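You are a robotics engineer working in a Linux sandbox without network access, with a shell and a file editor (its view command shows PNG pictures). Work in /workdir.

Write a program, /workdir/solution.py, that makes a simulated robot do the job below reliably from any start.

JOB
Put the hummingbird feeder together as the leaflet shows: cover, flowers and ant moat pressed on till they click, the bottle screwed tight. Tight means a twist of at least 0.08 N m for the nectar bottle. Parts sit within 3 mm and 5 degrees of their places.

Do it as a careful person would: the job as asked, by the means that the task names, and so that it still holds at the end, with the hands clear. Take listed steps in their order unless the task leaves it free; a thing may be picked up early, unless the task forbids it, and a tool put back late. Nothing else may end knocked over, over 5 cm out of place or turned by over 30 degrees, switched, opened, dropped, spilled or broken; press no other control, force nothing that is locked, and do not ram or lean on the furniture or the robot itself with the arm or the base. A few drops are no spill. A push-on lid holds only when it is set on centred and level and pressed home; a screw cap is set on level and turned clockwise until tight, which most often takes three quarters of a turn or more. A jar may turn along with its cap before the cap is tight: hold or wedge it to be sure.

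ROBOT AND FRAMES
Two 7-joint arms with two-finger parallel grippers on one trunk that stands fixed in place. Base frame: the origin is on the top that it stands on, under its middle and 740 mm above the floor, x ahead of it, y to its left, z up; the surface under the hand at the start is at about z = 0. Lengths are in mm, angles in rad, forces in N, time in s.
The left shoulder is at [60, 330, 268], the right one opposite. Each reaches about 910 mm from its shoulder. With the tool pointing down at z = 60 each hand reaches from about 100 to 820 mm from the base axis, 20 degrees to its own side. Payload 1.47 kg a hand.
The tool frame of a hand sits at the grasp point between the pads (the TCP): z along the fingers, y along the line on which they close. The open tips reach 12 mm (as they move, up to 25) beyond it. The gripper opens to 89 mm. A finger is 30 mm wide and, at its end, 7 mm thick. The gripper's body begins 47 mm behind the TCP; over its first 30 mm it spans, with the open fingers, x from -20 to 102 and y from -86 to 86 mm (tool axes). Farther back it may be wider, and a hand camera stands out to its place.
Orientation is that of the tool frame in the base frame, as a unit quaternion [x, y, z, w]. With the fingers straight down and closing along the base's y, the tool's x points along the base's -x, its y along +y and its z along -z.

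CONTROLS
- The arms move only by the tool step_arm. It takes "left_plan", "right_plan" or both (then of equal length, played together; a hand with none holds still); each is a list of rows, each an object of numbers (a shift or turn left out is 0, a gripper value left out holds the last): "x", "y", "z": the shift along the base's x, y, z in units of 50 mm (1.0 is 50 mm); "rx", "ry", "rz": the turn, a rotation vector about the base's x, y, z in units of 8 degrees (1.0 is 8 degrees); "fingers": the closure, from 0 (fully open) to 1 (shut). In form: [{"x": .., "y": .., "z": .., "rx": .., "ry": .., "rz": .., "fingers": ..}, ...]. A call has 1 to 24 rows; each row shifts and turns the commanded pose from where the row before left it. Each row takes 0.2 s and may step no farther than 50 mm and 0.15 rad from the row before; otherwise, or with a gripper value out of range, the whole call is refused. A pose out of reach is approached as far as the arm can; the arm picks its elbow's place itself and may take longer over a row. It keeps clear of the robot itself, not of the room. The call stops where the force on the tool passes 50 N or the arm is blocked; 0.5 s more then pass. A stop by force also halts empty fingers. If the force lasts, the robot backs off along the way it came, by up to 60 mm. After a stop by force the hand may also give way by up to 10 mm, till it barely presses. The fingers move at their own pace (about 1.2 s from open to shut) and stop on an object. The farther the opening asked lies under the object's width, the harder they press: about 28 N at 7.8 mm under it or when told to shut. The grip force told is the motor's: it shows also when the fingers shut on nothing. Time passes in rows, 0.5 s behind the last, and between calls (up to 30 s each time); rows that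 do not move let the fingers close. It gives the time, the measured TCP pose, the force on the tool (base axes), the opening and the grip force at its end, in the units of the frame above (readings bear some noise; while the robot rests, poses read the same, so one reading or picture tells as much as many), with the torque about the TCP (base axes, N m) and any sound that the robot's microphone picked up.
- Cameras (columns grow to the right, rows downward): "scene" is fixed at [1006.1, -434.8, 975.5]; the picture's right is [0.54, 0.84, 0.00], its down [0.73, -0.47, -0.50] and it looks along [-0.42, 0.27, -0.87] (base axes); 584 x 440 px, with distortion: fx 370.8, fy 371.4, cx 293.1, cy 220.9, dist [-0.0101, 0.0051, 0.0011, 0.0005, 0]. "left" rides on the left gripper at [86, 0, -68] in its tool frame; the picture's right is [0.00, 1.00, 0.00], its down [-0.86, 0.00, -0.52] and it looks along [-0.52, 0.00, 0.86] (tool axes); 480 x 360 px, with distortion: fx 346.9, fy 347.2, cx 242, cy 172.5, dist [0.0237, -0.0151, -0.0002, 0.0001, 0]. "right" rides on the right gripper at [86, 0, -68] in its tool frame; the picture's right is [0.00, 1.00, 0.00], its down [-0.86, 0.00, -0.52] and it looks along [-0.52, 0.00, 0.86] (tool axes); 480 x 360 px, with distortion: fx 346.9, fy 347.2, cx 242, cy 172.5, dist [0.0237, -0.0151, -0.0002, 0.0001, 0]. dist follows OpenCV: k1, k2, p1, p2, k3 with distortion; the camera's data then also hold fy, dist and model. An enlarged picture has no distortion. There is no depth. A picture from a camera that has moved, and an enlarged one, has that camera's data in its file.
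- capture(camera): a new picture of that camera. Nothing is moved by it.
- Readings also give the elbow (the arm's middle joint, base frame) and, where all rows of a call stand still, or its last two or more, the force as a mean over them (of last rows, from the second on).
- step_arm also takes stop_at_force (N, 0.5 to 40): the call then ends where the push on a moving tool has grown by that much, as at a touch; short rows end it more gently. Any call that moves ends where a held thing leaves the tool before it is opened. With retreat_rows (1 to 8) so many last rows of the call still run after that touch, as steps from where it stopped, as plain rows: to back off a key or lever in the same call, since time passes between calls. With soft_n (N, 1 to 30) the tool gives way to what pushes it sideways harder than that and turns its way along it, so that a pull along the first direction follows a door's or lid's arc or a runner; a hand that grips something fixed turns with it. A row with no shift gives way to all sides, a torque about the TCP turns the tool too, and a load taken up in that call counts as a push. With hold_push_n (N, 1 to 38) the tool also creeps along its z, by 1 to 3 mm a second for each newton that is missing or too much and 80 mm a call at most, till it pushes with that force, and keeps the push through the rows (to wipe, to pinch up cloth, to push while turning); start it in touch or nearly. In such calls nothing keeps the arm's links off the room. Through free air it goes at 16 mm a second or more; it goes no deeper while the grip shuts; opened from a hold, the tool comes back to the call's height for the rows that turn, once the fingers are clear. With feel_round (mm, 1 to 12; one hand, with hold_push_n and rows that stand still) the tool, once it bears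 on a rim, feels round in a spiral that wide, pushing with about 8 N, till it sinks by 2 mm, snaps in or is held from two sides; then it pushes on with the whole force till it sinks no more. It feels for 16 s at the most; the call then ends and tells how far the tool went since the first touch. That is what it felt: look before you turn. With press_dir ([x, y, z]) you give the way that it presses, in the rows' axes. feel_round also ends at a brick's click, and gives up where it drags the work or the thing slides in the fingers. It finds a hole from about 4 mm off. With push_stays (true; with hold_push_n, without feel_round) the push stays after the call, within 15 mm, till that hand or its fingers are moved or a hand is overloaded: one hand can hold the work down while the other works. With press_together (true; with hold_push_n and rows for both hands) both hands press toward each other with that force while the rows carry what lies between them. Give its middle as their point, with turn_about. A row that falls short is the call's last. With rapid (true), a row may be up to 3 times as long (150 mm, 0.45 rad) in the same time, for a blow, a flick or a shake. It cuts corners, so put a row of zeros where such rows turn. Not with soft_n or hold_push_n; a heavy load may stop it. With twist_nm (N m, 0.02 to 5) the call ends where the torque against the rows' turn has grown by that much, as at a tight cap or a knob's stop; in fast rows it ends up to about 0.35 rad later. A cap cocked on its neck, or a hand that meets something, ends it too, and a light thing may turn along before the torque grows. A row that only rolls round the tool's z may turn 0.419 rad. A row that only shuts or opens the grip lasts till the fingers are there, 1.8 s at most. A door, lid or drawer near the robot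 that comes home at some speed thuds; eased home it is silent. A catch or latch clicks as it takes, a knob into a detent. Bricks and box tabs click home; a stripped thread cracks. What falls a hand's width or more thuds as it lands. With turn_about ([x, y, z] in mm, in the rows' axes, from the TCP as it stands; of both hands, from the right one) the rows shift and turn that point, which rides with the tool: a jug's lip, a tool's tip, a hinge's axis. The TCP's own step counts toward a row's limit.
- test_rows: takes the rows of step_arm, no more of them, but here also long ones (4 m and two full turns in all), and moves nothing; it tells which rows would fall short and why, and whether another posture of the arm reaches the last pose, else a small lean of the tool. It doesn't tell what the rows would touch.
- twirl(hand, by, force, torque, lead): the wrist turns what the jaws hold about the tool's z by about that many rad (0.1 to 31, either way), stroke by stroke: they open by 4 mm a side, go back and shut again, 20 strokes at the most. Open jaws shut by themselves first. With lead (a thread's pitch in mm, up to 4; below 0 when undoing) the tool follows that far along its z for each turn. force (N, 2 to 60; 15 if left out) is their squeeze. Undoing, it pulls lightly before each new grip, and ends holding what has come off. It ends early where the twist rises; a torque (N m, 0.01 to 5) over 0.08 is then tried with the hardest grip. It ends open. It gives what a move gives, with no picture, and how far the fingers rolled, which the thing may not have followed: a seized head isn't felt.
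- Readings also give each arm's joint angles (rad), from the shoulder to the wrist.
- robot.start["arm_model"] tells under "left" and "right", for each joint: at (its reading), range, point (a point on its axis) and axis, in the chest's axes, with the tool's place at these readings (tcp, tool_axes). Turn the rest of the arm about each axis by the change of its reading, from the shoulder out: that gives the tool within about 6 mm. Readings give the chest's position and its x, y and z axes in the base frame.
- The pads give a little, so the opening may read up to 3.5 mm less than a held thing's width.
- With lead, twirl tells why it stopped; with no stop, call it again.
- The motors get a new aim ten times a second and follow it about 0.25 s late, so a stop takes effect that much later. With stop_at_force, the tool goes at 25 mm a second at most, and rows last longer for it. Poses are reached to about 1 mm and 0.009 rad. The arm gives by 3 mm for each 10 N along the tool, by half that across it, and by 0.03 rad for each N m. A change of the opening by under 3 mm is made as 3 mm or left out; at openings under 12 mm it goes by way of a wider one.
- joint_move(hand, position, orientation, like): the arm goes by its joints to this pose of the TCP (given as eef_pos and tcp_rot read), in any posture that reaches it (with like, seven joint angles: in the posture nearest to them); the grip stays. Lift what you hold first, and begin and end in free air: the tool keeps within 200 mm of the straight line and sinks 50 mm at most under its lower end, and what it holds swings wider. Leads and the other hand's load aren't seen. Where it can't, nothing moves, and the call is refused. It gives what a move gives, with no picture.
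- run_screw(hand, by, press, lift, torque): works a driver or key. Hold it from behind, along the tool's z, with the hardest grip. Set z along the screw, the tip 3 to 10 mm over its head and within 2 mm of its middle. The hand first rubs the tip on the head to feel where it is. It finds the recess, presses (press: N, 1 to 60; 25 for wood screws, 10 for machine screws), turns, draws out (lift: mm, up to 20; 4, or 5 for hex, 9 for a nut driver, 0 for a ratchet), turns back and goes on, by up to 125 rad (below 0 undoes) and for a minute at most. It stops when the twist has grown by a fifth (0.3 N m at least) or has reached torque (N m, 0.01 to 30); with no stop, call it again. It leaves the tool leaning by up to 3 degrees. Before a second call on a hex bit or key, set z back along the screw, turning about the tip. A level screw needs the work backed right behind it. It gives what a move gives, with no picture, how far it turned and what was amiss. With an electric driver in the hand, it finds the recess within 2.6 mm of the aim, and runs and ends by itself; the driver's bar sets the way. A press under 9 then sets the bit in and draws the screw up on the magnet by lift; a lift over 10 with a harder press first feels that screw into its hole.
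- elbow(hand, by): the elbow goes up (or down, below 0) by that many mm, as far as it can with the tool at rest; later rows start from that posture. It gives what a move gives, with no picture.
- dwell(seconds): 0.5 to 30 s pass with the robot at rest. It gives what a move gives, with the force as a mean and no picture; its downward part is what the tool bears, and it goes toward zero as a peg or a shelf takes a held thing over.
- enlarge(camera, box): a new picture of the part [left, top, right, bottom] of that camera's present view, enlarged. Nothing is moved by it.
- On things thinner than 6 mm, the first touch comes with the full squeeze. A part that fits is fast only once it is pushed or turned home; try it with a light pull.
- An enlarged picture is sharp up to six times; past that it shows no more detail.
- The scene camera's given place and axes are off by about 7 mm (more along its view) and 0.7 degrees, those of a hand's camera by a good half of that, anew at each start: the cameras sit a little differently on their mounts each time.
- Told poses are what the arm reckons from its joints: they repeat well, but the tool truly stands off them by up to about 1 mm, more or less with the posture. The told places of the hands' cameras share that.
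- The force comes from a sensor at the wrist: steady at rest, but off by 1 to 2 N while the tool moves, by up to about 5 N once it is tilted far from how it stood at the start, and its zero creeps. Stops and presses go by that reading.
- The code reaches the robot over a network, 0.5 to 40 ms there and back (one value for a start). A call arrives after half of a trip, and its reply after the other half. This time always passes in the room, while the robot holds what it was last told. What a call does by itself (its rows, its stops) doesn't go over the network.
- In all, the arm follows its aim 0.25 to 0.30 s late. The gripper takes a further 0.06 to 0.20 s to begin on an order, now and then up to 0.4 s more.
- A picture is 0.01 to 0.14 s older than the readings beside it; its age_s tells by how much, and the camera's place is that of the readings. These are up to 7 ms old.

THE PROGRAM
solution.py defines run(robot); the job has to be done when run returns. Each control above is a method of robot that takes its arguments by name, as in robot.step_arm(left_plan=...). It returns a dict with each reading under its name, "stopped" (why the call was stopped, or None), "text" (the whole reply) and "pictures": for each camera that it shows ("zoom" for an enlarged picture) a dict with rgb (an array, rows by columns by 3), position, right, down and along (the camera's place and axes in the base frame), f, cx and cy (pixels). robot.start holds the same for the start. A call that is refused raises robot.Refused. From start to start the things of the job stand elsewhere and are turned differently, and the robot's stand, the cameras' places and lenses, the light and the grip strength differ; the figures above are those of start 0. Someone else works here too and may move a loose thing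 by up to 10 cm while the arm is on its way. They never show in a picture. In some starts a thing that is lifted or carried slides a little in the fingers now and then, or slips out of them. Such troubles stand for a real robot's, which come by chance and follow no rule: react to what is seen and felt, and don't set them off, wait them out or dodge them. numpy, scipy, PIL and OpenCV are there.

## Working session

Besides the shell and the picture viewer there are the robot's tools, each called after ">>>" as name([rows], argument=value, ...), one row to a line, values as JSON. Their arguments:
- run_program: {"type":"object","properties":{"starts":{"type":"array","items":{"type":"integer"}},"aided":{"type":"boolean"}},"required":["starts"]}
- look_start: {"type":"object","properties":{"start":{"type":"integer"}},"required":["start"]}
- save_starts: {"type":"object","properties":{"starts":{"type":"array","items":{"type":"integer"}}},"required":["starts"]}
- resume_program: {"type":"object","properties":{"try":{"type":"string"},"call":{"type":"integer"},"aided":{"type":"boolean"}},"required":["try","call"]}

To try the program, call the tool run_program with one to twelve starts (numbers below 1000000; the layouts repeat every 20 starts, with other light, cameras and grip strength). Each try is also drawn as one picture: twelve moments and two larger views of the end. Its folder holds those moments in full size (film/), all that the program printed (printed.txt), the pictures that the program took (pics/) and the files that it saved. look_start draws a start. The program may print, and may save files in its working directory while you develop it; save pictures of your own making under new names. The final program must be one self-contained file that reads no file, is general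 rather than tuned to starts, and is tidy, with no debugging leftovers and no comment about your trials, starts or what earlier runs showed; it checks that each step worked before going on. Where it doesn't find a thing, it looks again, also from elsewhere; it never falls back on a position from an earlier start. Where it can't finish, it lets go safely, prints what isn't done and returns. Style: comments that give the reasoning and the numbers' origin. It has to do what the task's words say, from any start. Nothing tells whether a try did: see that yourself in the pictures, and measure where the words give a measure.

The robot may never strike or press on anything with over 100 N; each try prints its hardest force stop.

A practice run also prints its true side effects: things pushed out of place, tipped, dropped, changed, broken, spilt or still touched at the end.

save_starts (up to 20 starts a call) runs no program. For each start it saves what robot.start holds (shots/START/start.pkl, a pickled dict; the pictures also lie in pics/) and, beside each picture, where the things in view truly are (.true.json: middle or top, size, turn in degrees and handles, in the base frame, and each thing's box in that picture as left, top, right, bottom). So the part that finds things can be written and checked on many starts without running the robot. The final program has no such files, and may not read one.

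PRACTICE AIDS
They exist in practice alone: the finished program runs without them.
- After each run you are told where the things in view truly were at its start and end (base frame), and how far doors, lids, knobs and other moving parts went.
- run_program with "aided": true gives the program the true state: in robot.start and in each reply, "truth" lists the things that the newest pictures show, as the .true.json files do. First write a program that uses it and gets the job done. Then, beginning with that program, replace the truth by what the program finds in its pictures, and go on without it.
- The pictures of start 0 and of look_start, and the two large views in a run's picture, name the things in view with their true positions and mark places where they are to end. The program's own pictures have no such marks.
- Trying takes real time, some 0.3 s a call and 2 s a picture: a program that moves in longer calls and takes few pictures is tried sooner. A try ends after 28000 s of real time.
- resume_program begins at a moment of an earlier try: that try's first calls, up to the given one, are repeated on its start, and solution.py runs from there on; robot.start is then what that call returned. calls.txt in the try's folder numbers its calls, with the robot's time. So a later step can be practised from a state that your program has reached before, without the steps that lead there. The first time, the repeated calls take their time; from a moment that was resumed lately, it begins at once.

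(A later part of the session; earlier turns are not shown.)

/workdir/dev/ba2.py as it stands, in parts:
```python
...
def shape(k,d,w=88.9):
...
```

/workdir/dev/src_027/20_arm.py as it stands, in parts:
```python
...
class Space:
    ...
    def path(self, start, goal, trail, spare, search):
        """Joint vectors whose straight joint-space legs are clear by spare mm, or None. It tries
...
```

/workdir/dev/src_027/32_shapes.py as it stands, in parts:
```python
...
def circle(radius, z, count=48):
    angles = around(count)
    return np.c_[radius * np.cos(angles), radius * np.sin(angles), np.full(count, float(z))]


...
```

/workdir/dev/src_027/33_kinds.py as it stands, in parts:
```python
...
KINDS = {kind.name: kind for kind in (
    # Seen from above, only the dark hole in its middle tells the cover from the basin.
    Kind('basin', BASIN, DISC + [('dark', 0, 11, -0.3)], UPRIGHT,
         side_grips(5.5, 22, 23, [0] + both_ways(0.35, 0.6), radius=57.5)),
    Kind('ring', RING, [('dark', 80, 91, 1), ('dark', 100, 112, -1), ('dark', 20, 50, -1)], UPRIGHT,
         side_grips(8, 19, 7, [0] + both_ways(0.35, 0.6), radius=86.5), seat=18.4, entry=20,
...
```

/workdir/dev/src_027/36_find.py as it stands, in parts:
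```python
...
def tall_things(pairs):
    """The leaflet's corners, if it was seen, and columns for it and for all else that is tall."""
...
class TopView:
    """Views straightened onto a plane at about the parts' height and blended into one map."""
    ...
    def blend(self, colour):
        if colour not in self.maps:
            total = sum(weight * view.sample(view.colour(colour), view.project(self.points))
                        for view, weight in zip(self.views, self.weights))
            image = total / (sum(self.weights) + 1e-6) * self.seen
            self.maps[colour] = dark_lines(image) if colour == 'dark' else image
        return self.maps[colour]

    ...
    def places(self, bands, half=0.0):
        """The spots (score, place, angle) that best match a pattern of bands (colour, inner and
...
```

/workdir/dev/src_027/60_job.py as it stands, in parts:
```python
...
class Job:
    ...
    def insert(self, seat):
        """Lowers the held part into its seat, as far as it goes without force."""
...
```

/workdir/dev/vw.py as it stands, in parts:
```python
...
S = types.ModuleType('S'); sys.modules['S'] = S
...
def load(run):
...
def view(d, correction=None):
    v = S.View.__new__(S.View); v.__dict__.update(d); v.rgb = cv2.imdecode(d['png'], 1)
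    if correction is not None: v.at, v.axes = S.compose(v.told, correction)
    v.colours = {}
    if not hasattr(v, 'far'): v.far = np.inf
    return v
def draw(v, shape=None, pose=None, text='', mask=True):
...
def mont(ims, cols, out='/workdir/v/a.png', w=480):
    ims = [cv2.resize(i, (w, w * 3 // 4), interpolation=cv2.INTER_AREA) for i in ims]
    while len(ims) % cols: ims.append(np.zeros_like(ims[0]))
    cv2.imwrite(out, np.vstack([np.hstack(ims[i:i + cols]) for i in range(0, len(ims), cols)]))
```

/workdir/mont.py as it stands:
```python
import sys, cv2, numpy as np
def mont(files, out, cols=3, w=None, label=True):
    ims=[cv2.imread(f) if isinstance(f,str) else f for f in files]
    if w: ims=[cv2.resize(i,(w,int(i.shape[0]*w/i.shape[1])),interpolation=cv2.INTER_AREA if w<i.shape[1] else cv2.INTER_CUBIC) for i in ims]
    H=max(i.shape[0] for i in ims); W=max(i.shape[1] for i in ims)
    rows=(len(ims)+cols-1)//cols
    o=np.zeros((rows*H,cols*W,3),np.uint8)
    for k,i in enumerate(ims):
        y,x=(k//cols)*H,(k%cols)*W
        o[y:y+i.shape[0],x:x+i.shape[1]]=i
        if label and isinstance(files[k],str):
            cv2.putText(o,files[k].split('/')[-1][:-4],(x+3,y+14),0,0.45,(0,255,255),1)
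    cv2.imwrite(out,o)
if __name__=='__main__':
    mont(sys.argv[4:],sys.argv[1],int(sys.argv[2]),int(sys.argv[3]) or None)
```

```bash
cd /workdir; cat dev/vw.py; cat src/36_find.py
```

```text
"""loads views.pkl of a run into View objects of the present source"""
import pickle, glob, types, numpy as np, cv2, sys
np.set_printoptions(precision=2, suppress=True, linewidth=200)
S = types.ModuleType('S'); sys.modules['S'] = S
exec(compile(''.join(open(f).read() for f in sorted(glob.glob('/workdir/src/*.py'))), 'S', 'exec'), S.__dict__)
def load(run):
    views, fits = {}, []
    with open(f'/workdir/runs/{run}/views.pkl', 'rb') as f:
        while True:
            try: k, d = pickle.load(f)
            except Exception: break
            if k == 'view': views[d['id']] = d
            else: fits.append(d)
    return views, fits
def view(d, correction=None):
    v = S.View.__new__(S.View); v.__dict__.update(d); v.rgb = cv2.imdecode(d['png'], 1)
    if correction is not None: v.at, v.axes = S.compose(v.told, correction)
    v.colours = {}
    if not hasattr(v, 'far'): v.far = np.inf
    return v
def draw(v, shape=None, pose=None, text='', mask=True):
    im = np.ascontiguousarray(v.rgb[:, :, ::-1]).copy()
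    if mask: im[v.robot_mask > 0] = im[v.robot_mask > 0] * 0.75 + (40, 10, 0)
    if shape is not None:
        loc = S.contour(shape, pose, v, 5)[0]; W = pose[0] + loc @ pose[1].T
        for u, ok in zip(v.project(W), v.shows(W)):
            if abs(u).max() < 3000: cv2.circle(im, tuple(np.round(u * 8).astype(int).tolist()), 8, (0, 255, 0) if ok else (255, 0, 0), -1, shift=3)
    cv2.putText(im, text, (4, 20), 0, .6, (0, 255, 255), 2)
    return im
def mont(ims, cols, out='/workdir/v/a.png', w=480):
    ims = [cv2.resize(i, (w, w * 3 // 4), interpolation=cv2.INTER_AREA) for i in ims]
    while len(ims) % cols: ims.append(np.zeros_like(ims[0]))
    cv2.imwrite(out, np.vstack([np.hstack(ims[i:i + cols]) for i in range(0, len(ims), cols)]))


# ---------------------------------------------------------------- finding things on the table

REACHED = (-330, -930), (1030, 930)  # the corners of all that the arms can get at
CELL = 20.0


def stereo_points(first, second):
    """Points in the room from two views side by side, wherever both show the same marking."""
    right = unit(second.at - first.at)
    along = unit(first.axes[:, 2] - first.axes[:, 2] @ right * right)
    span, focal = 96, first.focal[0]  # 96 px of disparity reach as near as 220 mm
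    columns, rows = np.meshgrid(np.arange(-span, first.size[0]), np.arange(first.size[1]))
    rays = (along + (columns[..., None] - first.middle[0]) / focal * right
            + (rows[..., None] - first.middle[1]) / focal * np.cross(along, right))
    greys = [view.sample(view.logs.mean(-1), view.project(view.at + 500 * rays)) for view in (first, second)]
    matcher = cv2.StereoSGBM_create(0, span, 7, 200, 1200, 1, 0, 15, 80, 1)
    shift = matcher.compute(*(np.clip((grey - 2.4) * 80, 0, 255).astype('u1') for grey in greys)) / 16
    slopes = [cv2.Sobel(grey, cv2.CV_32F, 1, 0) / 8 for grey in
              (greys[0], first.sample(greys[1], np.dstack([columns + span - shift, rows])))]
    both, one, two = (cv2.blur(a * b, (7, 7)) for a, b in (slopes, slopes[:1] * 2, slopes[1:] * 2))
    good = (shift > 5) & (np.abs(slopes[0]) > 0.03) & (both > 0.9 * np.sqrt(np.abs(one * two)))
    points = first.at + rays[good] * focal * length(second.at - first.at) / shift[good, None]
    return points[first.shows(points, 6) & second.shows(points, 6)]


def leaflet_corners(points):
    """The corners of the sloping plane that holds most of the tall points, from the table up."""
    points = points[:: max(1, len(points) // 4000)]
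    random, best = np.random.default_rng(0), np.zeros(len(points), bool)
    for _ in range(300 if len(points) > 300 else 0):
        first = points[random.integers(len(points))]
        near = np.linalg.norm(points - first, axis=1) < 300
        normal = unit(np.cross(*(random.choice(points[near], 2) - first)))
        on_it = near & (np.abs((points - first) @ normal) < 7)
        if 0.25 < abs(normal[2]) < 0.93 and on_it.sum() > best.sum() and points[on_it, 2].std() > 15:
            best = on_it
    if not best.any():
        return None
    for _ in range(2):
        middle = points[best].mean(0)
        normal = np.linalg.svd(points[best] - middle, full_matrices=False)[2][2]
        best = (np.abs((points - middle) @ normal) < 8) & (np.linalg.norm(points - middle, axis=1) < 300)
    across = unit(np.cross(Z, normal))
    up = np.cross(normal, across)
    # The print ends about 12 mm short of the card's edges.
    left, right = np.percentile((points[best] - middle) @ across, (0.5, 99.5)) + (-15, 15)
    top = np.percentile((points[best] - middle) @ up, 99.5) + 20
    return np.array([middle + a * across + b * up for a, b in
                     ((left, -middle[2] / up[2]), (right, -middle[2] / up[2]), (right, top), (left, top))])


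def leaflet_columns(corners):
    """Columns under the card and under its stand, which reaches 25 mm past the upper edge."""
    across, up = corners[1] - corners[0], corners[3] - corners[0]
    wide, deep, radius = length(across), length(up[:2]), 14
    return np.array([(*(corners[0] + across * a / wide + up * b / deep)[:2], radius, up[2] * min(b + 6, deep) / deep)
                     for a in np.linspace(radius - 3, wide - radius + 3, int(wide / 18))
                     for b in np.arange(radius - 3, deep + 25 - radius / 2, 16)])


def cell_columns(points):
    """Columns over the cells that hold many points and have such neighbours: no chance matches."""
    cells, which, counts = np.unique(np.round(points[:, :2] / CELL), axis=0, return_inverse=True, return_counts=True)
    columns = np.array([(*cells[i] * CELL, CELL * 0.7, np.sort(points[which.ravel() == i, 2])[-6] + 10)
                        for i in np.flatnonzero(counts >= 15)]).reshape(-1, 4)
    alike = (np.abs(columns[:, None] - columns) < (1.5 * CELL, 1.5 * CELL, 1, 90)).all(-1)
    return columns[alike.sum(1) >= 3]


def tall_things(pairs):
    """The leaflet's corners, if it was seen, and columns for it and for all else that is tall."""
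    points = np.vstack([stereo_points(*pair) for pair in pairs])
    points = points[(points[:, 2] > TALL) & ((points[:, :2] > REACHED[0]) & (points[:, :2] < REACHED[1])).all(1)]
    robot = np.vstack([MAST_BALLS] + [pairs[0][0].balls[hand][:5] for hand in HANDS])
    points = points[ball_gaps(points[:, None], 0, robot) > 45]
    corners = leaflet_corners(points)
    if corners is None:
        return None, cell_columns(points)
    card = leaflet_columns(corners)
    rest = cell_columns(points)
    beside = np.linalg.norm(rest[:, None, :2] - card[:, :2], axis=-1).min(1, initial=99) > 2 * CELL
    return corners, np.vstack([card, rest[beside]])


def dark_lines(dark):
    """Of a map of darkness with pixels of about 4 mm, what is narrow: not the floor or a shadow."""
    return np.minimum(cv2.morphologyEx(dark, cv2.MORPH_TOPHAT, np.ones((11, 11), 'u1')) / 0.1, 1)


class TopView:
    """Views straightened onto a plane at about the parts' height and blended into one map."""

    STEP = 4.0

    def __init__(self, views, leaflet, low, high, height=18.0):
        x, y = np.meshgrid(*(np.arange(a, b, self.STEP) for a, b in zip(low, high)))
        self.points = np.dstack([x, y, np.full(x.shape, height)])
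        self.views, self.weights, self.maps = views, [], {}
        for view in views:
            printed = np.zeros(view.rgb.shape[:2], 'u1')
            if leaflet is not None:
                # The leaflet's pictures show the same parts. Only what is before the camera is drawn.
                steps = np.linspace(0, 1, 30)[:, None]
                rim = np.vstack([a + steps * (b - a) for a, b in zip(leaflet, np.roll(leaflet, 1, 0))])
                if (view.depth(rim) > 30).sum() > 3:
                    fill(printed, view.project(rim[view.depth(rim) > 30]))
            seen = view.shows(self.points) & (view.sample(printed, view.project(self.points)) == 0)
            self.weights.append((seen * (500 / np.linalg.norm(self.points - view.at, axis=-1)) ** 4).astype('f4'))
        self.seen = (sum(self.weights) > 0.05).astype('f4')

    def blend(self, colour):
        if colour not in self.maps:
            total = sum(weight * view.sample(view.colour(colour), view.project(self.points))
                        for view, weight in zip(self.views, self.weights))
            image = total / (sum(self.weights) + 1e-6) * self.seen
            self.maps[colour] = dark_lines(image) if colour == 'dark' else image
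        return self.maps[colour]

    def vouch_for(self, place, radius):
        """Lets the surroundings of a place count as table, whatever their colour."""
        near = np.linalg.norm((self.points - place)[..., :2], axis=-1) < radius
        self.maps['grey'] = np.maximum(self.blend('grey'), near * self.seen)

    def band(self, image, inner, outer, least_seen, half=0.0, angle=0.0):
        """Round each place, the mean of an image between two distances from a line 2 half long.
        Where less than the least share of that band was seen, the unseen counts as zero."""
        steps = np.arange(-int((half + outer) / self.STEP), int((half + outer) / self.STEP) + 1) * self.STEP
        u, v = turn(-angle * Z)[:2, :2] @ np.reshape(np.meshgrid(steps, steps), (2, -1))
        distance = np.hypot(np.maximum(np.abs(u) - half, 0), v).reshape(len(steps), -1)
        kernel = ((distance >= inner) & (distance <= outer)).astype('f4')
        total, seen = (cv2.filter2D(each, -1, kernel / kernel.sum(), borderType=cv2.BORDER_CONSTANT)
                       for each in (image, self.seen))
        return total / np.maximum(seen, least_seen)

    def places(self, bands, half=0.0):
        """The spots (score, place, angle) that best match a pattern of bands (colour, inner and
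        outer radius, weight), best first. Only those with grey round them are on this table."""
        angles = around(2 + 2 * int(half / 4))[:1 + int(half / 4)]
        scores = np.array([sum(weight * self.band(self.blend(colour), inner, outer, 0.6 if weight > 0 else 0.2, half, angle)
                               for colour, inner, outer, weight in bands) for angle in angles])
        size = bands[0][2]
        best = scores.max(0) * np.clip(self.band(self.blend('grey'), size + 15, size + 60, 0.33) / 0.45, 0, 1)
        spots = []
        while best.max() > 0.12 and len(spots) < 8:
            at = np.unravel_index(best.argmax(), best.shape)
            spots.append((float(best[at]), self.points[at], angles[scores[(slice(None), *at)].argmax()]))
            best[np.linalg.norm(self.points - self.points[at], axis=-1) < 2 * size + half] = 0
        return spots


def silhouette_guesses(shape, rests, view, near, within):
    """Slides the shape's silhouette in each resting pose over the picture, up to within mm from a
    place. Returns the poses where they cover most of the colour and least else, best first."""
    shrink = min(1.0, 48 / (shape.size * view.pixels_per_mm(near)))
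    colour, hidden = (cv2.resize(image, None, fx=shrink, fy=shrink, interpolation=cv2.INTER_AREA)
                      for image in (view.colour(shape.colour), view.robot_mask))
    gain = np.where(hidden, -0.1, (dark_lines(colour) if shape.colour == 'dark' else colour) - 0.5).astype('f4')
    pixel, slide, half = view.project(near), int(within * view.pixels_per_mm(near) * shrink) + 1, 34
    corner = np.round(pixel * shrink) - half - slide
    window = cv2.warpAffine(gain, np.c_[np.eye(2), -corner], (2 * (half + slide) + 1,) * 2, borderValue=-0.2)
    guesses = []
    for rest in rests:
        height = shape.middle(rest)[2]
        at = view.ground(pixel, height) - rest[1] @ shape.centre
        stamp = np.zeros((2 * half + 1,) * 2, 'u1')
        for piece in shape.screens:
            fill(stamp, (view.project(at + piece @ rest[1].T) - pixel) * shrink + half)
        scores = cv2.matchTemplate(window, stamp.astype('f4'), cv2.TM_CCORR)
        _, score, _, best = cv2.minMaxLoc(scores)
        centre = view.ground((corner + best + half + 0.5) / shrink - 0.5, height)
        guesses.append((score, (centre - rest[1] @ shape.centre, rest[1])))
    return [pose for _, pose in sorted(guesses, key=lambda guess: -guess[0])]


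def tilt_of(pose):
    return angle_between(pose[1][:, 2], Z)


def lying(pose):
    """Whether a part is on its side, where it can have rolled to any angle."""
    return abs(pose[1][2, 2]) < 0.95


def measure(shape, guess, view, floors):
    """Fits a thing that lies about. floors(place) gives the heights that it can lie on there.

    One picture tells distance and a slight tilt poorly. So the thing is taken to rest on a floor
    as guessed, unless it fits clearly better leaning, or even lying on something unknown."""
    loose, share = fit(shape, guess, [view], (8, 8, 3, 0.12, 0.12, 0.3))
    found = [(loose, share - 0.2)]
    starts = [(guess, guess[1], 0.003, 0.0), (loose, loose[1], 0.03, 0.1)]
    if length(shape.middle(loose) - shape.middle(guess)) > 4:
        starts.append((loose, guess[1], 0.003, 0.0))
    for near, rotation, lean, doubt in starts:
        middle = shape.middle(near)
        for floor in floors(middle):
            height = shape.middle(shape.standing(rotation, middle, floor))[2]
            start = shape.standing(rotation, view.ground(view.project(middle), height), floor)
            pose, share = fit(shape, start, [view], (8, 8, 0.4, 0.3 if lying(start) else lean, lean, 0.3),
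                              frame=turn(azimuth(rotation[:, 2]) * Z))
            found.append((pose, share - doubt))
    return best_of((pose, share - 0.3 * (shape.lowest(pose) < -3)) for pose, share in found)


def measure_held(shape, guess, view):
    """Fits a held thing, in the tool frame. It counts as slid only if that fits well and clearly
    better: among the fingers' edges and shadows a poor fit is found almost anywhere."""
    def fitted(start, slack, reaches):
        pose, share = fit(shape, compose(view.tool, start), [view], slack, reaches, view.tool[1])
        return compose(invert(view.tool), pose), share

    firm = fitted(guess, (1.5, 0.5, 1.5, 0.005, 0.02, 0.02), (3, 2, 1.2))
    if firm[1] > 0.93:
        return firm
    pads = (tip_reach(view.width) - 10) * Z
    slides = [(5 * way, np.eye(3)) for way in (0 * X, X, -X, Z, -Z)]
    slides += [(pads - turn(by * Y) @ pads, turn(by * Y)) for by in both_ways(0.15, 0.35)]
    slack = 4, 1, 4, 0.03, 0.15, 0.05
    slid = best_of(fitted(compose(slide, guess), slack, (8, 5, 3, 2, 1.2)) for slide in slides)
    return slid if slid[1] > max(firm[1] + 0.07, 0.83) else firm


def shown_share(shape, pose, view):
    return view.shows(pose[0] + contour(shape, pose, view, 4)[0] @ pose[1].T).mean()


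def recognise(kind, view, near, floors, within=35):
    """The pose and share of the best fit to a part that lies within some mm of a place. A fit that
    is mostly hidden counts for less, as a few stray edges would bear it out. So does one that is
    farther off, which may be a neighbour."""
    guesses = []
    for rests in kind.rests:
        poses = [kind.shape.standing(rest, near, floors(near)[0]) for rest in rests]
        guesses += silhouette_guesses(kind.shape, poses, view, near, within)[:kind.tries]

    def judged(guess):
        pose, share = measure(kind.shape, guess, view, floors)
        off = length((kind.shape.middle(pose) - near)[:2])
        return pose, share * min(1, shown_share(kind.shape, pose, view) / 0.6) - max(off - 10, 0) / 500

    best = best_of(map(judged, guesses))
    if kind.shape.stripes:  # they look the same end for end
        flipped = 2 * np.vstack(kind.shape.stripes).mean(0), turn(np.pi * X)
        best = best_of([best, judged(compose(best[0], flipped))])
    return best


def spokes_turned(pose, view):
    """The ring's pose with its x axis along one of its six spokes, which the outline doesn't show."""
    points = pose[0] + circle(74, 11, 180) @ pose[1].T
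    light = view.sample(view.logs.max(-1), view.project(points)[None])[0]
    thin = np.clip(np.minimum(np.roll(light, 3), np.roll(light, -3)) - light, 0, 0.3) * view.shows(points)
    return pose[0], pose[1] @ turn(np.angle(thin @ np.exp(6j * around(180))) / 6 * Z)
```

```bash
cd /workdir; cat src/30_view.py src/33_kinds.py
```

```text
# ---------------------------------------------------------------- pictures

# A hand camera's nominal place and axes (right, down, along) in its tool frame.
CAMERA_MOUNT = vec(86.6, 0, -67.5), turn(-0.5437 * Y) @ turn(np.pi / 2 * Z)
NO_CORRECTION = np.zeros(3), np.eye(3)


def told_pose(picture):
    axes = np.c_[picture['right'], picture['down'], picture['along']]
    return np.array(picture['position'], float), Rotation.from_matrix(axes).as_matrix()


def outline_of(pixels):
    """Indices of the convex hull's corners, clockwise on the screen."""
    return cv2.convexHull(pixels.astype('f4'), returnPoints=False)[:, 0]


def fill(mask, pixels):
    cv2.fillConvexPoly(mask, np.round(np.clip(pixels[outline_of(pixels)], -3e4, 3e4)).astype('i4'), 1)


class View:
    """One picture of a hand's camera, freed of distortion, with the robot as it stood."""

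    def __init__(self, picture, hand, correction, balls, mount, width):
        self.hand, self.balls, self.width, self.colours = hand, balls, width, {}
        self.far = np.inf  # the distance of what it was taken for; nothing behind that can hide it
        self.told = told_pose(picture)
        self.tool = compose(self.told, invert(mount))
        self.at, self.axes = compose(self.told, correction)
        self.focal = vec(picture['f'], picture.get('fy', picture['f']))
        self.middle = vec(picture['cx'], picture['cy'])
        self.rgb = np.asarray(picture['rgb'], 'u1')
        self.size = np.array(self.rgb.shape[1::-1])
        if np.any(picture.get('dist', 0)):
            maps = cv2.initUndistortRectifyMap(self.lens(), np.array(picture['dist'], float), None,
                                               self.lens(), tuple(self.size), cv2.CV_32FC1)
            self.rgb = cv2.remap(self.rgb, *maps, cv2.INTER_CUBIC, borderMode=cv2.BORDER_REPLICATE)

    def lens(self):
        return np.vstack([np.c_[np.diag(self.focal), self.middle], Z])

    def depth(self, points):
        return (points - self.at) @ self.axes[:, 2]

    def project(self, points):
        local = (points - self.at) @ self.axes
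        return local[..., :2] / np.maximum(local[..., 2:], 5) * self.focal + self.middle

    def rays(self, pixels):
        flat = (np.asarray(pixels) - self.middle) / self.focal
        return np.concatenate([flat, np.ones(flat.shape[:-1] + (1,))], -1) @ self.axes.T

    def ground(self, pixels, height):
        rays = self.rays(pixels)
        return self.at + rays * (height - self.at[2]) / np.minimum(rays[..., 2:], -0.02)

    def pixels_per_mm(self, point):
        return self.focal[0] / max(self.depth(point), 20)

    def sample(self, image, pixels):
        pixels = pixels.astype('f4')
        return cv2.remap(image, pixels[..., 0], pixels[..., 1], cv2.INTER_LINEAR, borderMode=cv2.BORDER_REPLICATE)

    def shows(self, points, margin=3):
        """Whether points lie in the picture and off the robot."""
        pixels = self.project(points)
        inside = ((pixels >= margin) & (pixels < self.size - 1 - margin)).all(-1)
        column, row = np.moveaxis(np.where(inside[..., None], np.round(pixels), 0).astype(int), -1, 0)
        return inside & (self.robot_mask[row, column] == 0)

    @cached_property
    def robot_mask(self):
        """Where the robot may be. The camera's own fingers are drawn exactly, the rest as balls."""
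        mask = np.zeros(self.rgb.shape[:2], 'u1')
        for piece in fingers_shape(self.width).pieces:
            fill(mask, self.project(self.tool[0] + piece @ self.tool[1].T))
        grow = 2 * int(0.7 * self.pixels_per_mm(self.tool[0])) + 3
        mask = cv2.dilate(mask, np.ones((grow, grow), 'u1'))
        balls = [MAST_BALLS] + [self.balls[hand][:8 if hand == self.hand else None] for hand in HANDS]
        for *centre, radius in np.vstack(balls):
            if radius + 10 < self.depth(centre) < self.far + radius / 2:
                ring = circle(radius, 0, 12) @ swing(Z, centre - self.at).T
                fill(mask, self.project(centre + ring))
        return mask

    @cached_property
    def logs(self):
        """Log colours, in which a colour cast is a mere offset. The 12 tames the grain in the dark."""
        return np.log(cv2.GaussianBlur(self.rgb.astype('f4'), (0, 0), 0.8) + 12)

    def tints(self, logs):
        """Magenta against green, and green against blue, both zero on the grey that prevails."""
        mix = np.array([[1, 0], [-2, 1], [1, -1]], 'f4')
        grey = (np.abs(self.logs @ mix) < (0.2, 0.35)).all(-1) & (self.logs[..., 1] > np.log(60))
        tints = logs @ mix
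        return np.moveaxis(tints - (np.median(tints[grey], axis=0) if grey.sum() > 500 else 0), -1, 0)

    def yellowness(self):
        """Strong light bleaches yellow to the tint of wood. So the camera's squeeze of the
        highlights is undone, and brightness counts too, by weights that part the two best."""
        logs = self.logs - np.log(277 - np.exp(self.logs))
        magenta, yellow = self.tints(logs)
        return np.minimum(1.2 * yellow - 1.05 * magenta + 0.7 * logs[..., 1] - 1.3, 2 * yellow - 0.3)

    def colour(self, name):
        """How much each pixel looks like a colour, from 0 to 1. The divisors are what the palest,
        gleaming spots of a thing of that colour still reach."""
        if name not in self.colours:
            magenta, yellow = self.tints(self.logs)
            light = self.logs.max(-1)
            dark = np.percentile(light, 80) - light
            self.colours[name] = np.clip({
                'dark': lambda: dark / 3,
                'red': lambda: magenta / 0.6,
                'yellow': self.yellowness,
                'pink': lambda: magenta / 0.12 * (magenta < 0.7) * (yellow > -0.2) * (dark < 1),
                'wood': lambda: (magenta + 2 * yellow - 0.1) / 0.3 * (magenta < 0.1),
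                'grey': lambda: (np.abs(magenta) < 0.12) * (np.abs(yellow) < 0.2) * 1.0,
            }[name](), 0, 1).astype('f4')
        return self.colours[name]

    def hide(self, shape, pose, margin=1.5, before=None):
        """Takes what a thing covers out of the picture: all of it, or its pieces before a point."""
        for piece in shape.screens:
            points = pose[0] + piece @ pose[1].T
            middle = points.mean(0)
            if self.depth(middle) > 20 and (before is None or (
                    points[:, 2].max() > before[2] + 3 and (middle - before)[:2] @ (self.at - before)[:2] > 0)):
                fill(self.robot_mask, self.project(points + margin * unit(points - middle)))


# ---------------------------------------------------------------- what is known of each kind of part

@dataclass(eq=False)
class Grip:
    """A way to hold a part: tool poses in the part's frame that differ by a turn about its axis."""
    poses: list
    width: float  # what the jaws read on the part
    opening: float  # to come and go with
    cost: float
    seats: bool = True  # whether the part can be put into the feeder so


def side_grips(width, opening, low, tilts, radius=0.0, deeper=0.0, short=None, best=0.0, cost=0.0,
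               seats=True):
    """Jaws that close square to the part's axis, at a radius from it. The fingers' lowest corner is
    at height low and short of the axis. A tilt above zero leans them with the camera underneath."""
    grips = []
    for tilt in tilts:
        along = np.sin(tilt) * X - np.cos(tilt) * Z
        # The more the fingers lean, the nearer to the axis their lowest corner has to come.
        before = max(15 * (1 - abs(tilt) / 0.7), -4) if short is None else short
        tips = vec(np.sign(tilt) * (15 * abs(np.cos(tilt)) - before), radius, low + 15 * abs(np.sin(tilt)))
        pose = tips + (deeper - tip_reach(width)) * along, np.c_[np.cross(Y, along), Y, along]
        poses = [compose((np.zeros(3), turn(yaw * Z)), pose) for yaw in around(24)]
        grips.append(Grip(poses, width, opening, cost + 1.5 * abs(tilt - best), seats))
    return grips


def petal_grips():
    """Jaws across a flower's two side petals. They pass outside all of it, so the fingers may come
    from any side of that line: straight down on it as it lies, or aslant to turn it over."""
    grips = []
    for angle, cost in ((1.53, 0.0), (0.72, 1.0), (2.16, 1.0)):
        along = vec(-np.sin(angle), 0, -np.cos(angle))
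        at = vec(2.6, 0, 10.1) + (4.5 - tip_reach(29.3)) * along
        grips += [Grip([(at, np.c_[np.cross(side, along), side, along])], 29.3, 41, cost, False) for side in (Y, -Y)]
    return grips


def rough_grips(tilt):
    """Jaws round all of a flower that lies at a tilt, at any heading: to get it out of a corner.
    For the tightest corners the fingers lean far over, or take it with their edge."""
    table = invert(FLOWER.standing(leaning(tilt, [0])[0], np.zeros(3)))
    grips = (side_grips(28, 41, 2.5, [0] + both_ways(0.45, 0.85, 1.2), cost=4, seats=False)
             + side_grips(28, 37, 2.5, both_ways(0.25), short=21, cost=6, seats=False))
    return [replace(grip, poses=[compose(table, pose) for pose in grip.poses]) for grip in grips]


def leaning(tilt, yaws):
    """Rotations that tip a part over by tilt, its x axis upward, toward each of the yaws."""
    return [turn(yaw * Z) @ turn(-tilt * Y) for yaw in yaws]


def both_ways(*tilts):
    return [side * tilt for tilt in tilts for side in (1, -1)]


@dataclass(eq=False)
class Kind:
    name: str
    shape: Shape
    pattern: list  # how it looks from above, as bands for TopView.places
    rests: list  # for each way in which it can lie, its rotations at several yaws
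    grips: list = ()
    lay: tuple = (0.0,)  # the tilts at which it is handier than as it lay, the best first
    back: float = 55.0  # how far the fingers draw back to be clear of it
    seat: float = 0.0  # the height of its foot in the finished feeder
    entry: float = 0.0  # how far above its seat it first meets the feeder
    loose: float = 0.0  # how far above its seat it stops till it is pressed or screwed
    tamp: tuple = ()  # the opening and the height at which the finger tips can bear on its top
    snags: list = ()  # columns on it that the fingers must miss
    half: float = 0.0  # half the length of its pattern's middle line
    tries: int = 3  # how many of the best-covering yaws are worth a fit
    enough: float = 0.55  # the share of its contour that shows that it is there


UPRIGHT = [[np.eye(3)]]
# A flower stands on either end, or lies on its petals and its stem (41 degrees) or bud (124).
FLOWER_RESTS = [[rotation @ turn(roll * Z) for rotation in leaning(tilt, around(yaws)) for roll in around(15)[:3]]
                for tilt, yaws in ((0, 1), (0.72, 16), (2.16, 16), (np.pi, 1))]
DISC = [('red', 0, 55, 1), ('red', 70, 82, -1)]
KINDS = {kind.name: kind for kind in (
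    # Seen from above, only the dark hole in its middle tells the cover from the basin.
    Kind('basin', BASIN, DISC + [('dark', 0, 11, -0.3)], UPRIGHT,
         side_grips(5.5, 22, 23, [0] + both_ways(0.35, 0.6), radius=57.5)),
    Kind('ring', RING, [('dark', 80, 91, 1), ('dark', 100, 112, -1), ('dark', 20, 50, -1)], UPRIGHT,
         side_grips(8, 19, 7, [0] + both_ways(0.35, 0.6), radius=86.5), seat=18.4, entry=20,
         snags=[(*r * heading(a)[:2], 3, 16) for a in around(6) for r in (68, 74, 80)]),
    Kind('cover', COVER, DISC, [leaning(0, around(24)[:6])],
         side_grips(38.8, 50, 15, [0] + both_ways(0.4, 0.7, 1.0)), seat=30, entry=8.5, loose=2.3,
         tamp=(20, 30), tries=6, snags=[(*port[:2], 9.5, 24) for port in PORTS]),
    Kind('flower', FLOWER, [('yellow', 0, 11, 1), ('yellow', 20, 30, -0.7)], FLOWER_RESTS,
         side_grips(13.8, 25, 13.2, [0] + both_ways(0.25, 0.5, 0.75), best=0.25)
         + side_grips(13.8, 21, 16, [0] + both_ways(0.5), best=0.25, cost=1)
         + side_grips(13.8, 21, 10.8, both_ways(0.25), short=22, cost=4, seats=False)
         + side_grips(13.8, 21, 13.2, both_ways(1.1), cost=3, seats=False)
         + petal_grips() + rough_grips(0.72) + rough_grips(2.16),
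         lay=(0, 0.9), seat=45, entry=9, loose=1.5, tamp=(0, 24.7), enough=0.65),
    # The bottle goes in only with the camera on the neck's side, where it sees neck and boss.
    Kind('bottle', BOTTLE, [('pink', 0, 22, 1), ('pink', 36, 46, -1)], 
         [leaning(np.pi / 2 + lean, around(20)) for lean in (0, 0.2, -0.2)],
         side_grips(53.6, 72, 52, (0.8, 1.05), deeper=3)
         + side_grips(53.6, 72, 52, both_ways(np.pi / 2, 1.2, 1.95, 2.3), deeper=3, seats=False)
         + side_grips(27.5, 38, -12, both_ways(np.pi / 2, 1.95, 2.3), deeper=3, cost=4, seats=False)
         + side_grips(53.6, 64, 78, both_ways(np.pi / 2, 1.2, 0.8, 0.5), deeper=3, cost=4, seats=False),
         lay=(), back=85, seat=44.5, entry=15.5, loose=8.5, half=25, tries=4, enough=0.6),
    Kind('moat', MOAT, [('red', 0, 24, 1), ('red', 36, 48, -1)], UPRIGHT + [leaning(np.pi / 2, around(12))],
         side_grips(54.5, 70, 17, [0] + both_ways(0.4, 0.8, 1.1)), seat=152, entry=12.5, loose=1.5, tamp=(0, 56)),
    Kind('board', BOARD, [('wood', 0, 32, 1), ('wood', 42, 56, -1)], UPRIGHT, half=137, enough=0.4),
)}
```

```bash
cd /workdir; cat > dev/sv1.py <<'E'
import sys; sys.path.insert(0,'/workdir/dev')
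from vw import *
run=sys.argv[1]
V,F=load(run)
ids=[i for i,d in V.items() if d['t']<60 and d['far']==np.inf and abs(d['focal'][0]-347)<15][:16]
vs=[view(V[i]) for i in ids]
mont([draw(v,text=str(i)) for v,i in list(zip(vs,ids))[::2]],4,w=400)
pairs=list(zip(vs[::2],vs[1::2]))
leaf,cols=S.tall_things(pairs)
top=S.TopView(vs,leaf,*S.REACHED)
ims=[(top.blend(c)*255).astype('u1') for c in ('pink','wood','grey','yellow')]
im=np.hstack([cv2.cvtColor(i,8) for i in ims])
for c in cols:
    cv2.circle(im,(int((c[0]+330)/4)+2*ims[0].shape[1],int((c[1]+930)/4)),1,(0,0,255) if c[3]<320 else (255,0,0),-1)
cv2.imwrite('v/b.png',im)
for k in ('bottle','board','flower'):
    K=S.KINDS[k]; print(k,[(round(s,2),p[:2].tolist()) for s,p,a in top.places(K.pattern,K.half)])
E
python3 dev/sv1.py 027_start28; python3 mont.py v/c.png 1 1600 v/a.png >/dev/null
```

```text
bottle [(0.47, [306.0, -402.0]), (0.45, [-166.0, -682.0]), (0.41, [842.0, 310.0]), (0.37, [242.0, -370.0]), (0.34, [450.0, -678.0]), (0.32, [374.0, -678.0]), (0.29, [-98.0, -670.0]), (0.28, [302.0, -682.0])]
board [(0.24, [946.0, -734.0]), (0.18, [-130.0, -826.0]), (0.16, [746.0, 210.0]), (0.16, [742.0, -742.0]), (0.12, [-278.0, -170.0])]
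flower [(0.93, [546.0, 258.0]), (0.93, [610.0, 186.0]), (0.89, [578.0, 302.0]), (0.81, [794.0, 250.0]), (0.78, [546.0, 66.0]), (0.72, [742.0, 254.0]), (0.64, [678.0, 262.0]), (0.62, [906.0, 218.0])]
```

View /workdir/v/a.png

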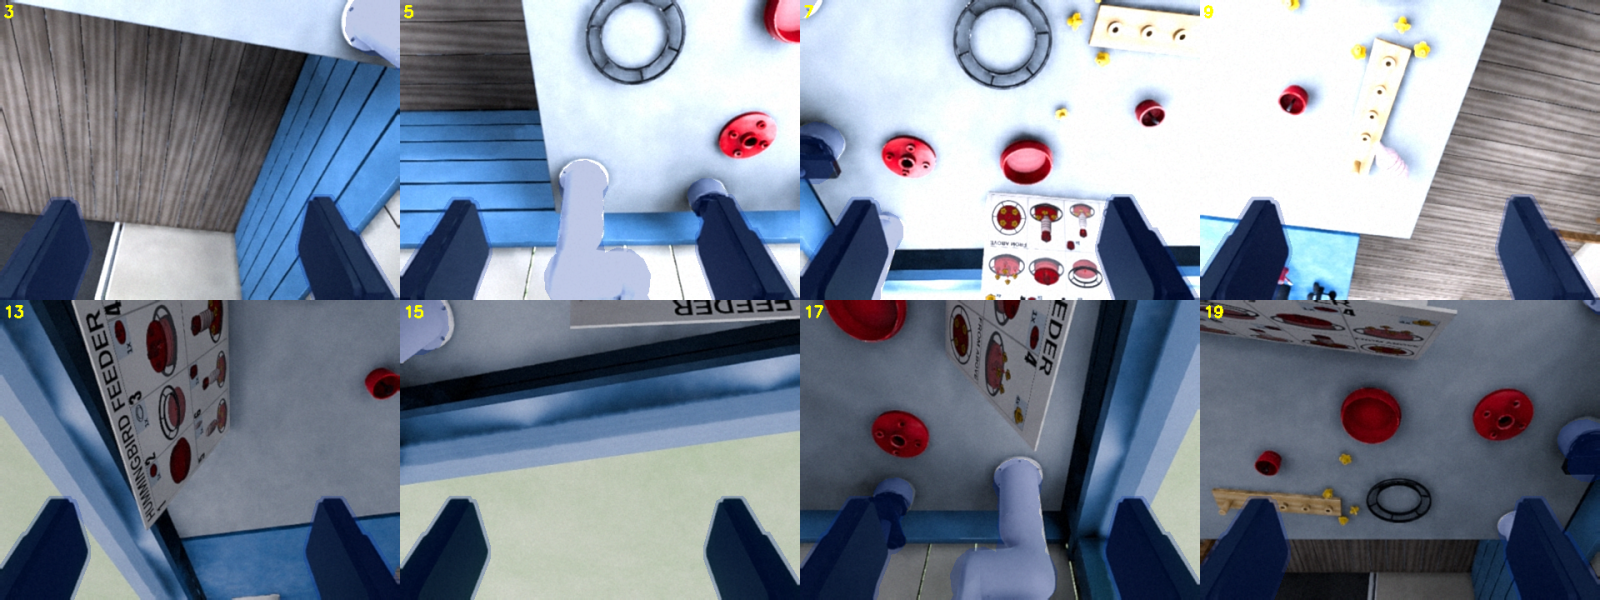

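View /workdir/v/b.png

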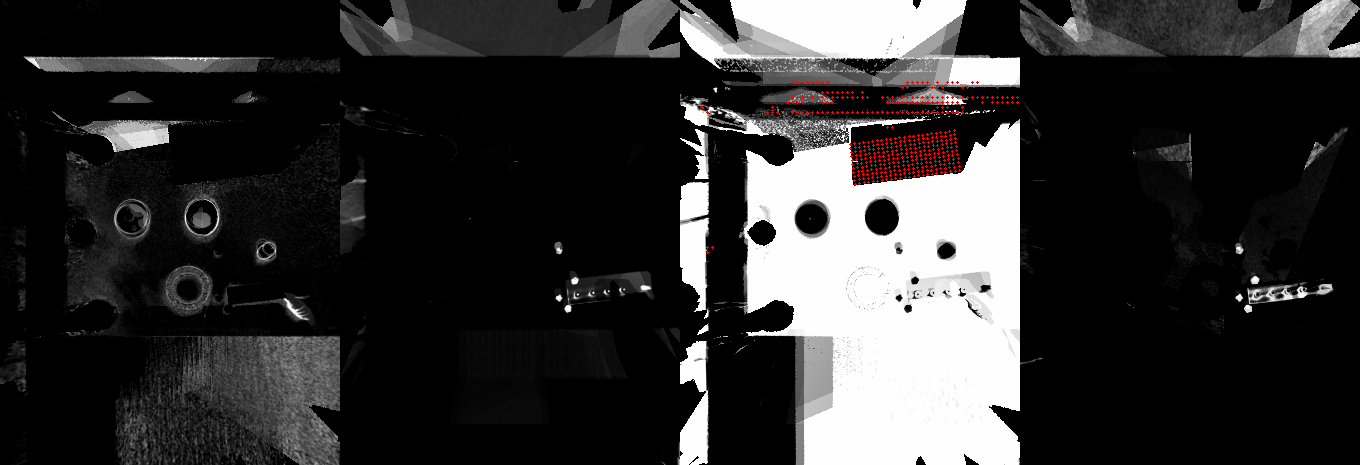

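```bash
cd /workdir; cat > /tmp/e1.py <<'E'
import sys,glob; sys.path.insert(0,'/workdir/dev')
from vw import *
for run in sorted(glob.glob('runs/02[67]_*')):
    V,F=load(run.split('/')[1])
    out={h:[] for h in ('left','right')}
    for i,d in V.items():
        im=cv2.imdecode(d['png'],1)
        out[d['hand']].append(int(np.percentile(im[:220].min(-1),70)))
    print(run[5:], 'L',out['left'][2:10:2],int(np.median(out['left'][10:] or [0])), 'R',out['right'][2:10:2],int(np.median(out['right'][10:] or [0])))
V,F=load('027_start28')
print([(round(d['t']),int(np.percentile(cv2.imdecode(d['png'],1)[:220].min(-1),70))) for i,d in V.items() if d['hand']=='left'])
ids=[i for i,d in V.items() if d['hand']=='left'][10:58:4]
mont([draw(view(V[i]),text=str(i)) for i in ids],4,w=400)
E
python3 /tmp/e1.py
```

```text
026_start0 L [136, 166, 116, 106] 127 R [144, 100, 170, 155] 119
026_start1 L [127, 154, 128, 121] 119 R [127, 84, 130, 139] 105
026_start12 L [207, 161, 127, 134] 92 R [141, 129, 105, 137] 93
026_start14 L [127, 127, 136, 145] 134 R [117, 130, 113, 115] 119
026_start15 L [123, 120, 107, 115] 108 R [89, 81, 76, 85] 79
026_start16 L [107, 123, 103, 101] 97 R [108, 74, 117, 125] 99
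026_start17 L [101, 113, 150, 133] 119 R [103, 123, 91, 93] 100
026_start2 L [120, 131, 140, 144] 126 R [124, 151, 110, 123] 132
026_start3 L [132, 158, 208, 203] 105 R [114, 76, 131, 126] 78
026_start4 L [160, 178, 194, 165] 174 R [176, 174, 144, 157] 160
026_start5 L [118, 126, 151, 150] 125 R [116, 118, 89, 99] 105
026_start9 L [100, 106, 135, 132] 104 R [141, 138, 88, 107] 102
027_start20 L [132, 157, 125, 128] 132 R [142, 102, 158, 159] 121
027_start23 L [109, 138, 169, 165] 86 R [109, 83, 117, 120] 80
027_start26 L [150, 138, 168, 157] 153 R [153, 154, 112, 131] 0
027_start27 L [103, 117, 129, 127] 116 R [114, 107, 94, 83] 92
027_start28 L [131, 229, 246, 253] 242 R [113, 135, 100, 98] 130
027_start30 L [144, 136, 160, 159] 142 R [145, 162, 112, 136] 117
027_start31 L [129, 58, 106, 132] 128 R [108, 111, 94, 103] 97
027_start32 L [193, 146, 141, 152] 124 R [159, 158, 133, 138] 130
027_start33 L [165, 164, 180, 177] 162 R [166, 161, 144, 146] 154
027_start36 L [91, 124, 90, 79] 91 R [108, 73, 114, 117] 92
027_start38 L [112, 152, 122, 115] 116 R [111, 107, 61, 98] 114
027_start39 L [102, 115, 132, 125] 106 R [135, 134, 89, 102] 103
[(12, 147), (12, 130), (12, 131), (13, 154), (16, 229), (17, 251), (19, 246), (20, 232), (25, 253), (26, 253), (56, 233), (56, 218), (60, 254), (66, 251), (69, 252), (69, 252), (78, 246), (80, 253), (84, 251), (90, 251), (92, 199), (92, 184), (107, 230), (107, 210), (114, 210), (120, 217), (132, 242), (135, 232), (137, 244), (141, 248), (146, 253), (148, 200), (148, 214), (159, 243), (162, 251), (167, 244), (171, 253), (171, 221), (185, 250), (188, 232), (194, 253), (195, 253), (202, 245), (208, 251), (213, 28), (213, 142), (222, 240), (226, 189), (228, 239), (230, 252), (238, 236), (244, 253), (247, 95), (247, 140)]
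```

View /workdir/v/a.png

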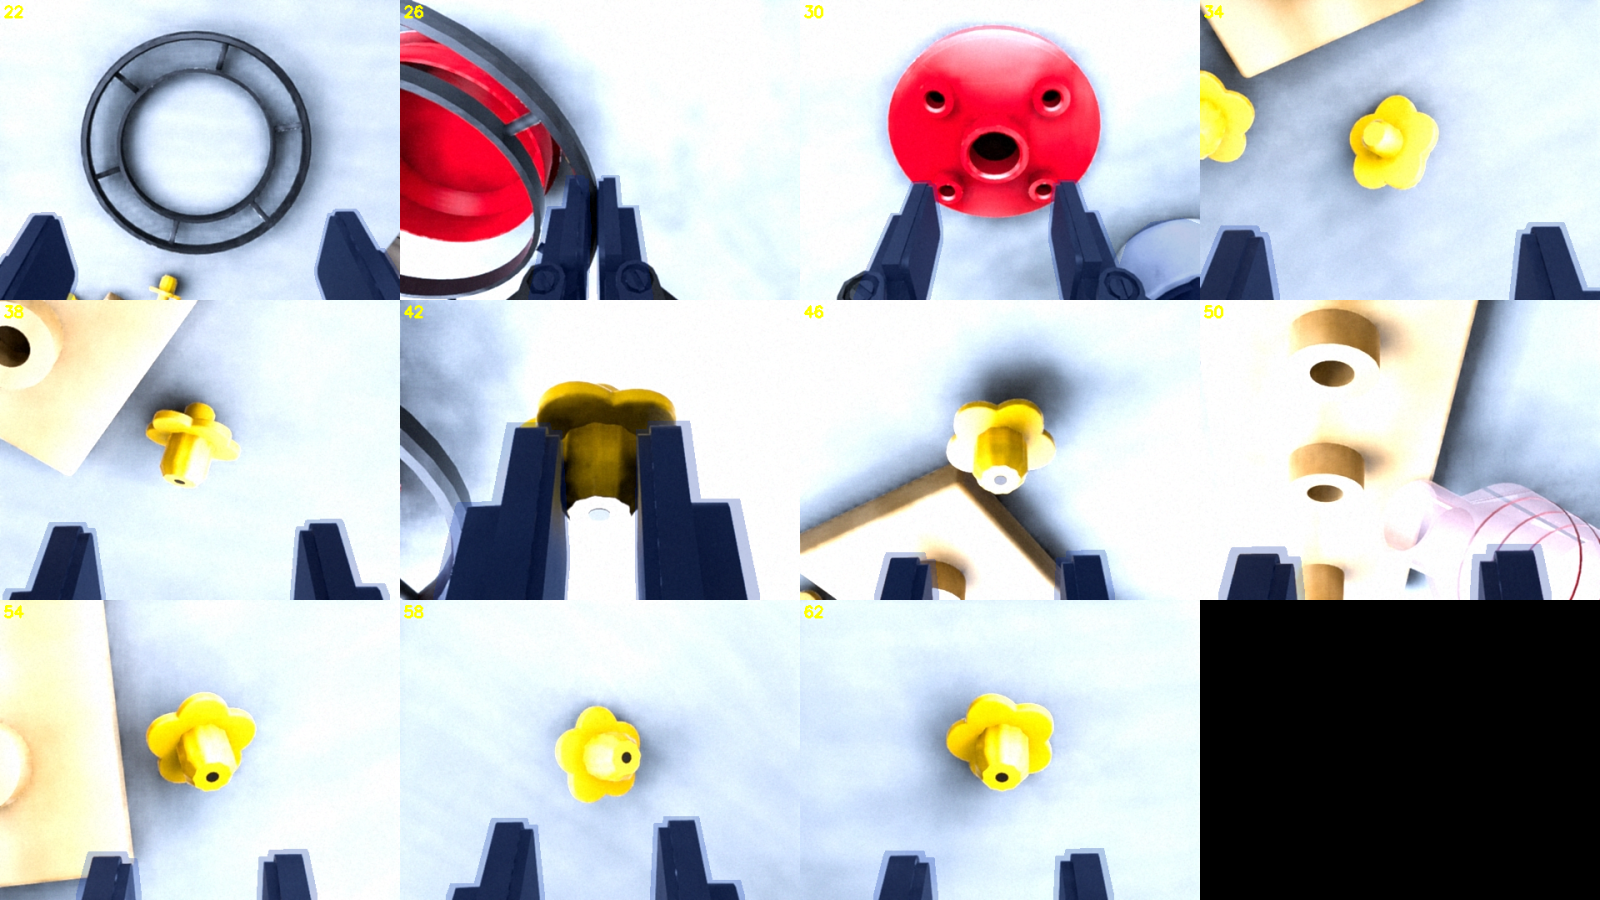

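```bash
cd /workdir; ls runs/027_start28/pics | head -12; ls shots; ls shots/8/pics; cat runs/027_start28/pics/$(ls runs/027_start28/pics | grep -v true | grep json | head -1) | head -c 900
```

```text
000_left.json
000_left.png
000_right.json
000_right.png
000_scene.json
000_scene.png
009_zoom.json
009_zoom.png
010_zoom.json
010_zoom.png
011_left.json
011_left.png
0
1
10
11
12
13
14
15
16
17
18
19
2
3
4
5
6
7
8
9
000_left.json
000_left.png
000_left.true.json
000_right.json
000_right.png
000_right.true.json
000_scene.json
000_scene.png
000_scene.true.json
{"position": [422.3, 319.3, 334.9], "right": [-0.0012, 1.0, -0.0021], "down": [0.8564, 0.0021, 0.5164], "along": [0.5164, -0.0012, -0.8564], "f": 346.9, "cx": 242.0, "cy": 172.5, "fy": 347.2, "dist": [0.0237, -0.0151, -0.0002, 0.0001, 0], "model": "radial", "age_s": 0.039}
```

>>> save_starts(starts=[28,32])

```text
shots/28: start.pkl, pics/000_scene.true.json, pics/000_right.true.json, pics/000_left.true.json
shots/32: start.pkl, pics/000_scene.true.json, pics/000_right.true.json, pics/000_left.true.json
```

```bash
cd /workdir; P=runs/027_start28/pics; python3 mont.py v/a.png 4 400 $P/000_left.png $P/009_zoom.png $P/011_left.png $P/$(ls $P | grep left.png | sed -n 4p) shots/28/pics/000_left.png shots/8/pics/000_left.png $P/000_right.png $P/000_scene.png
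```

```text
(no output)
```

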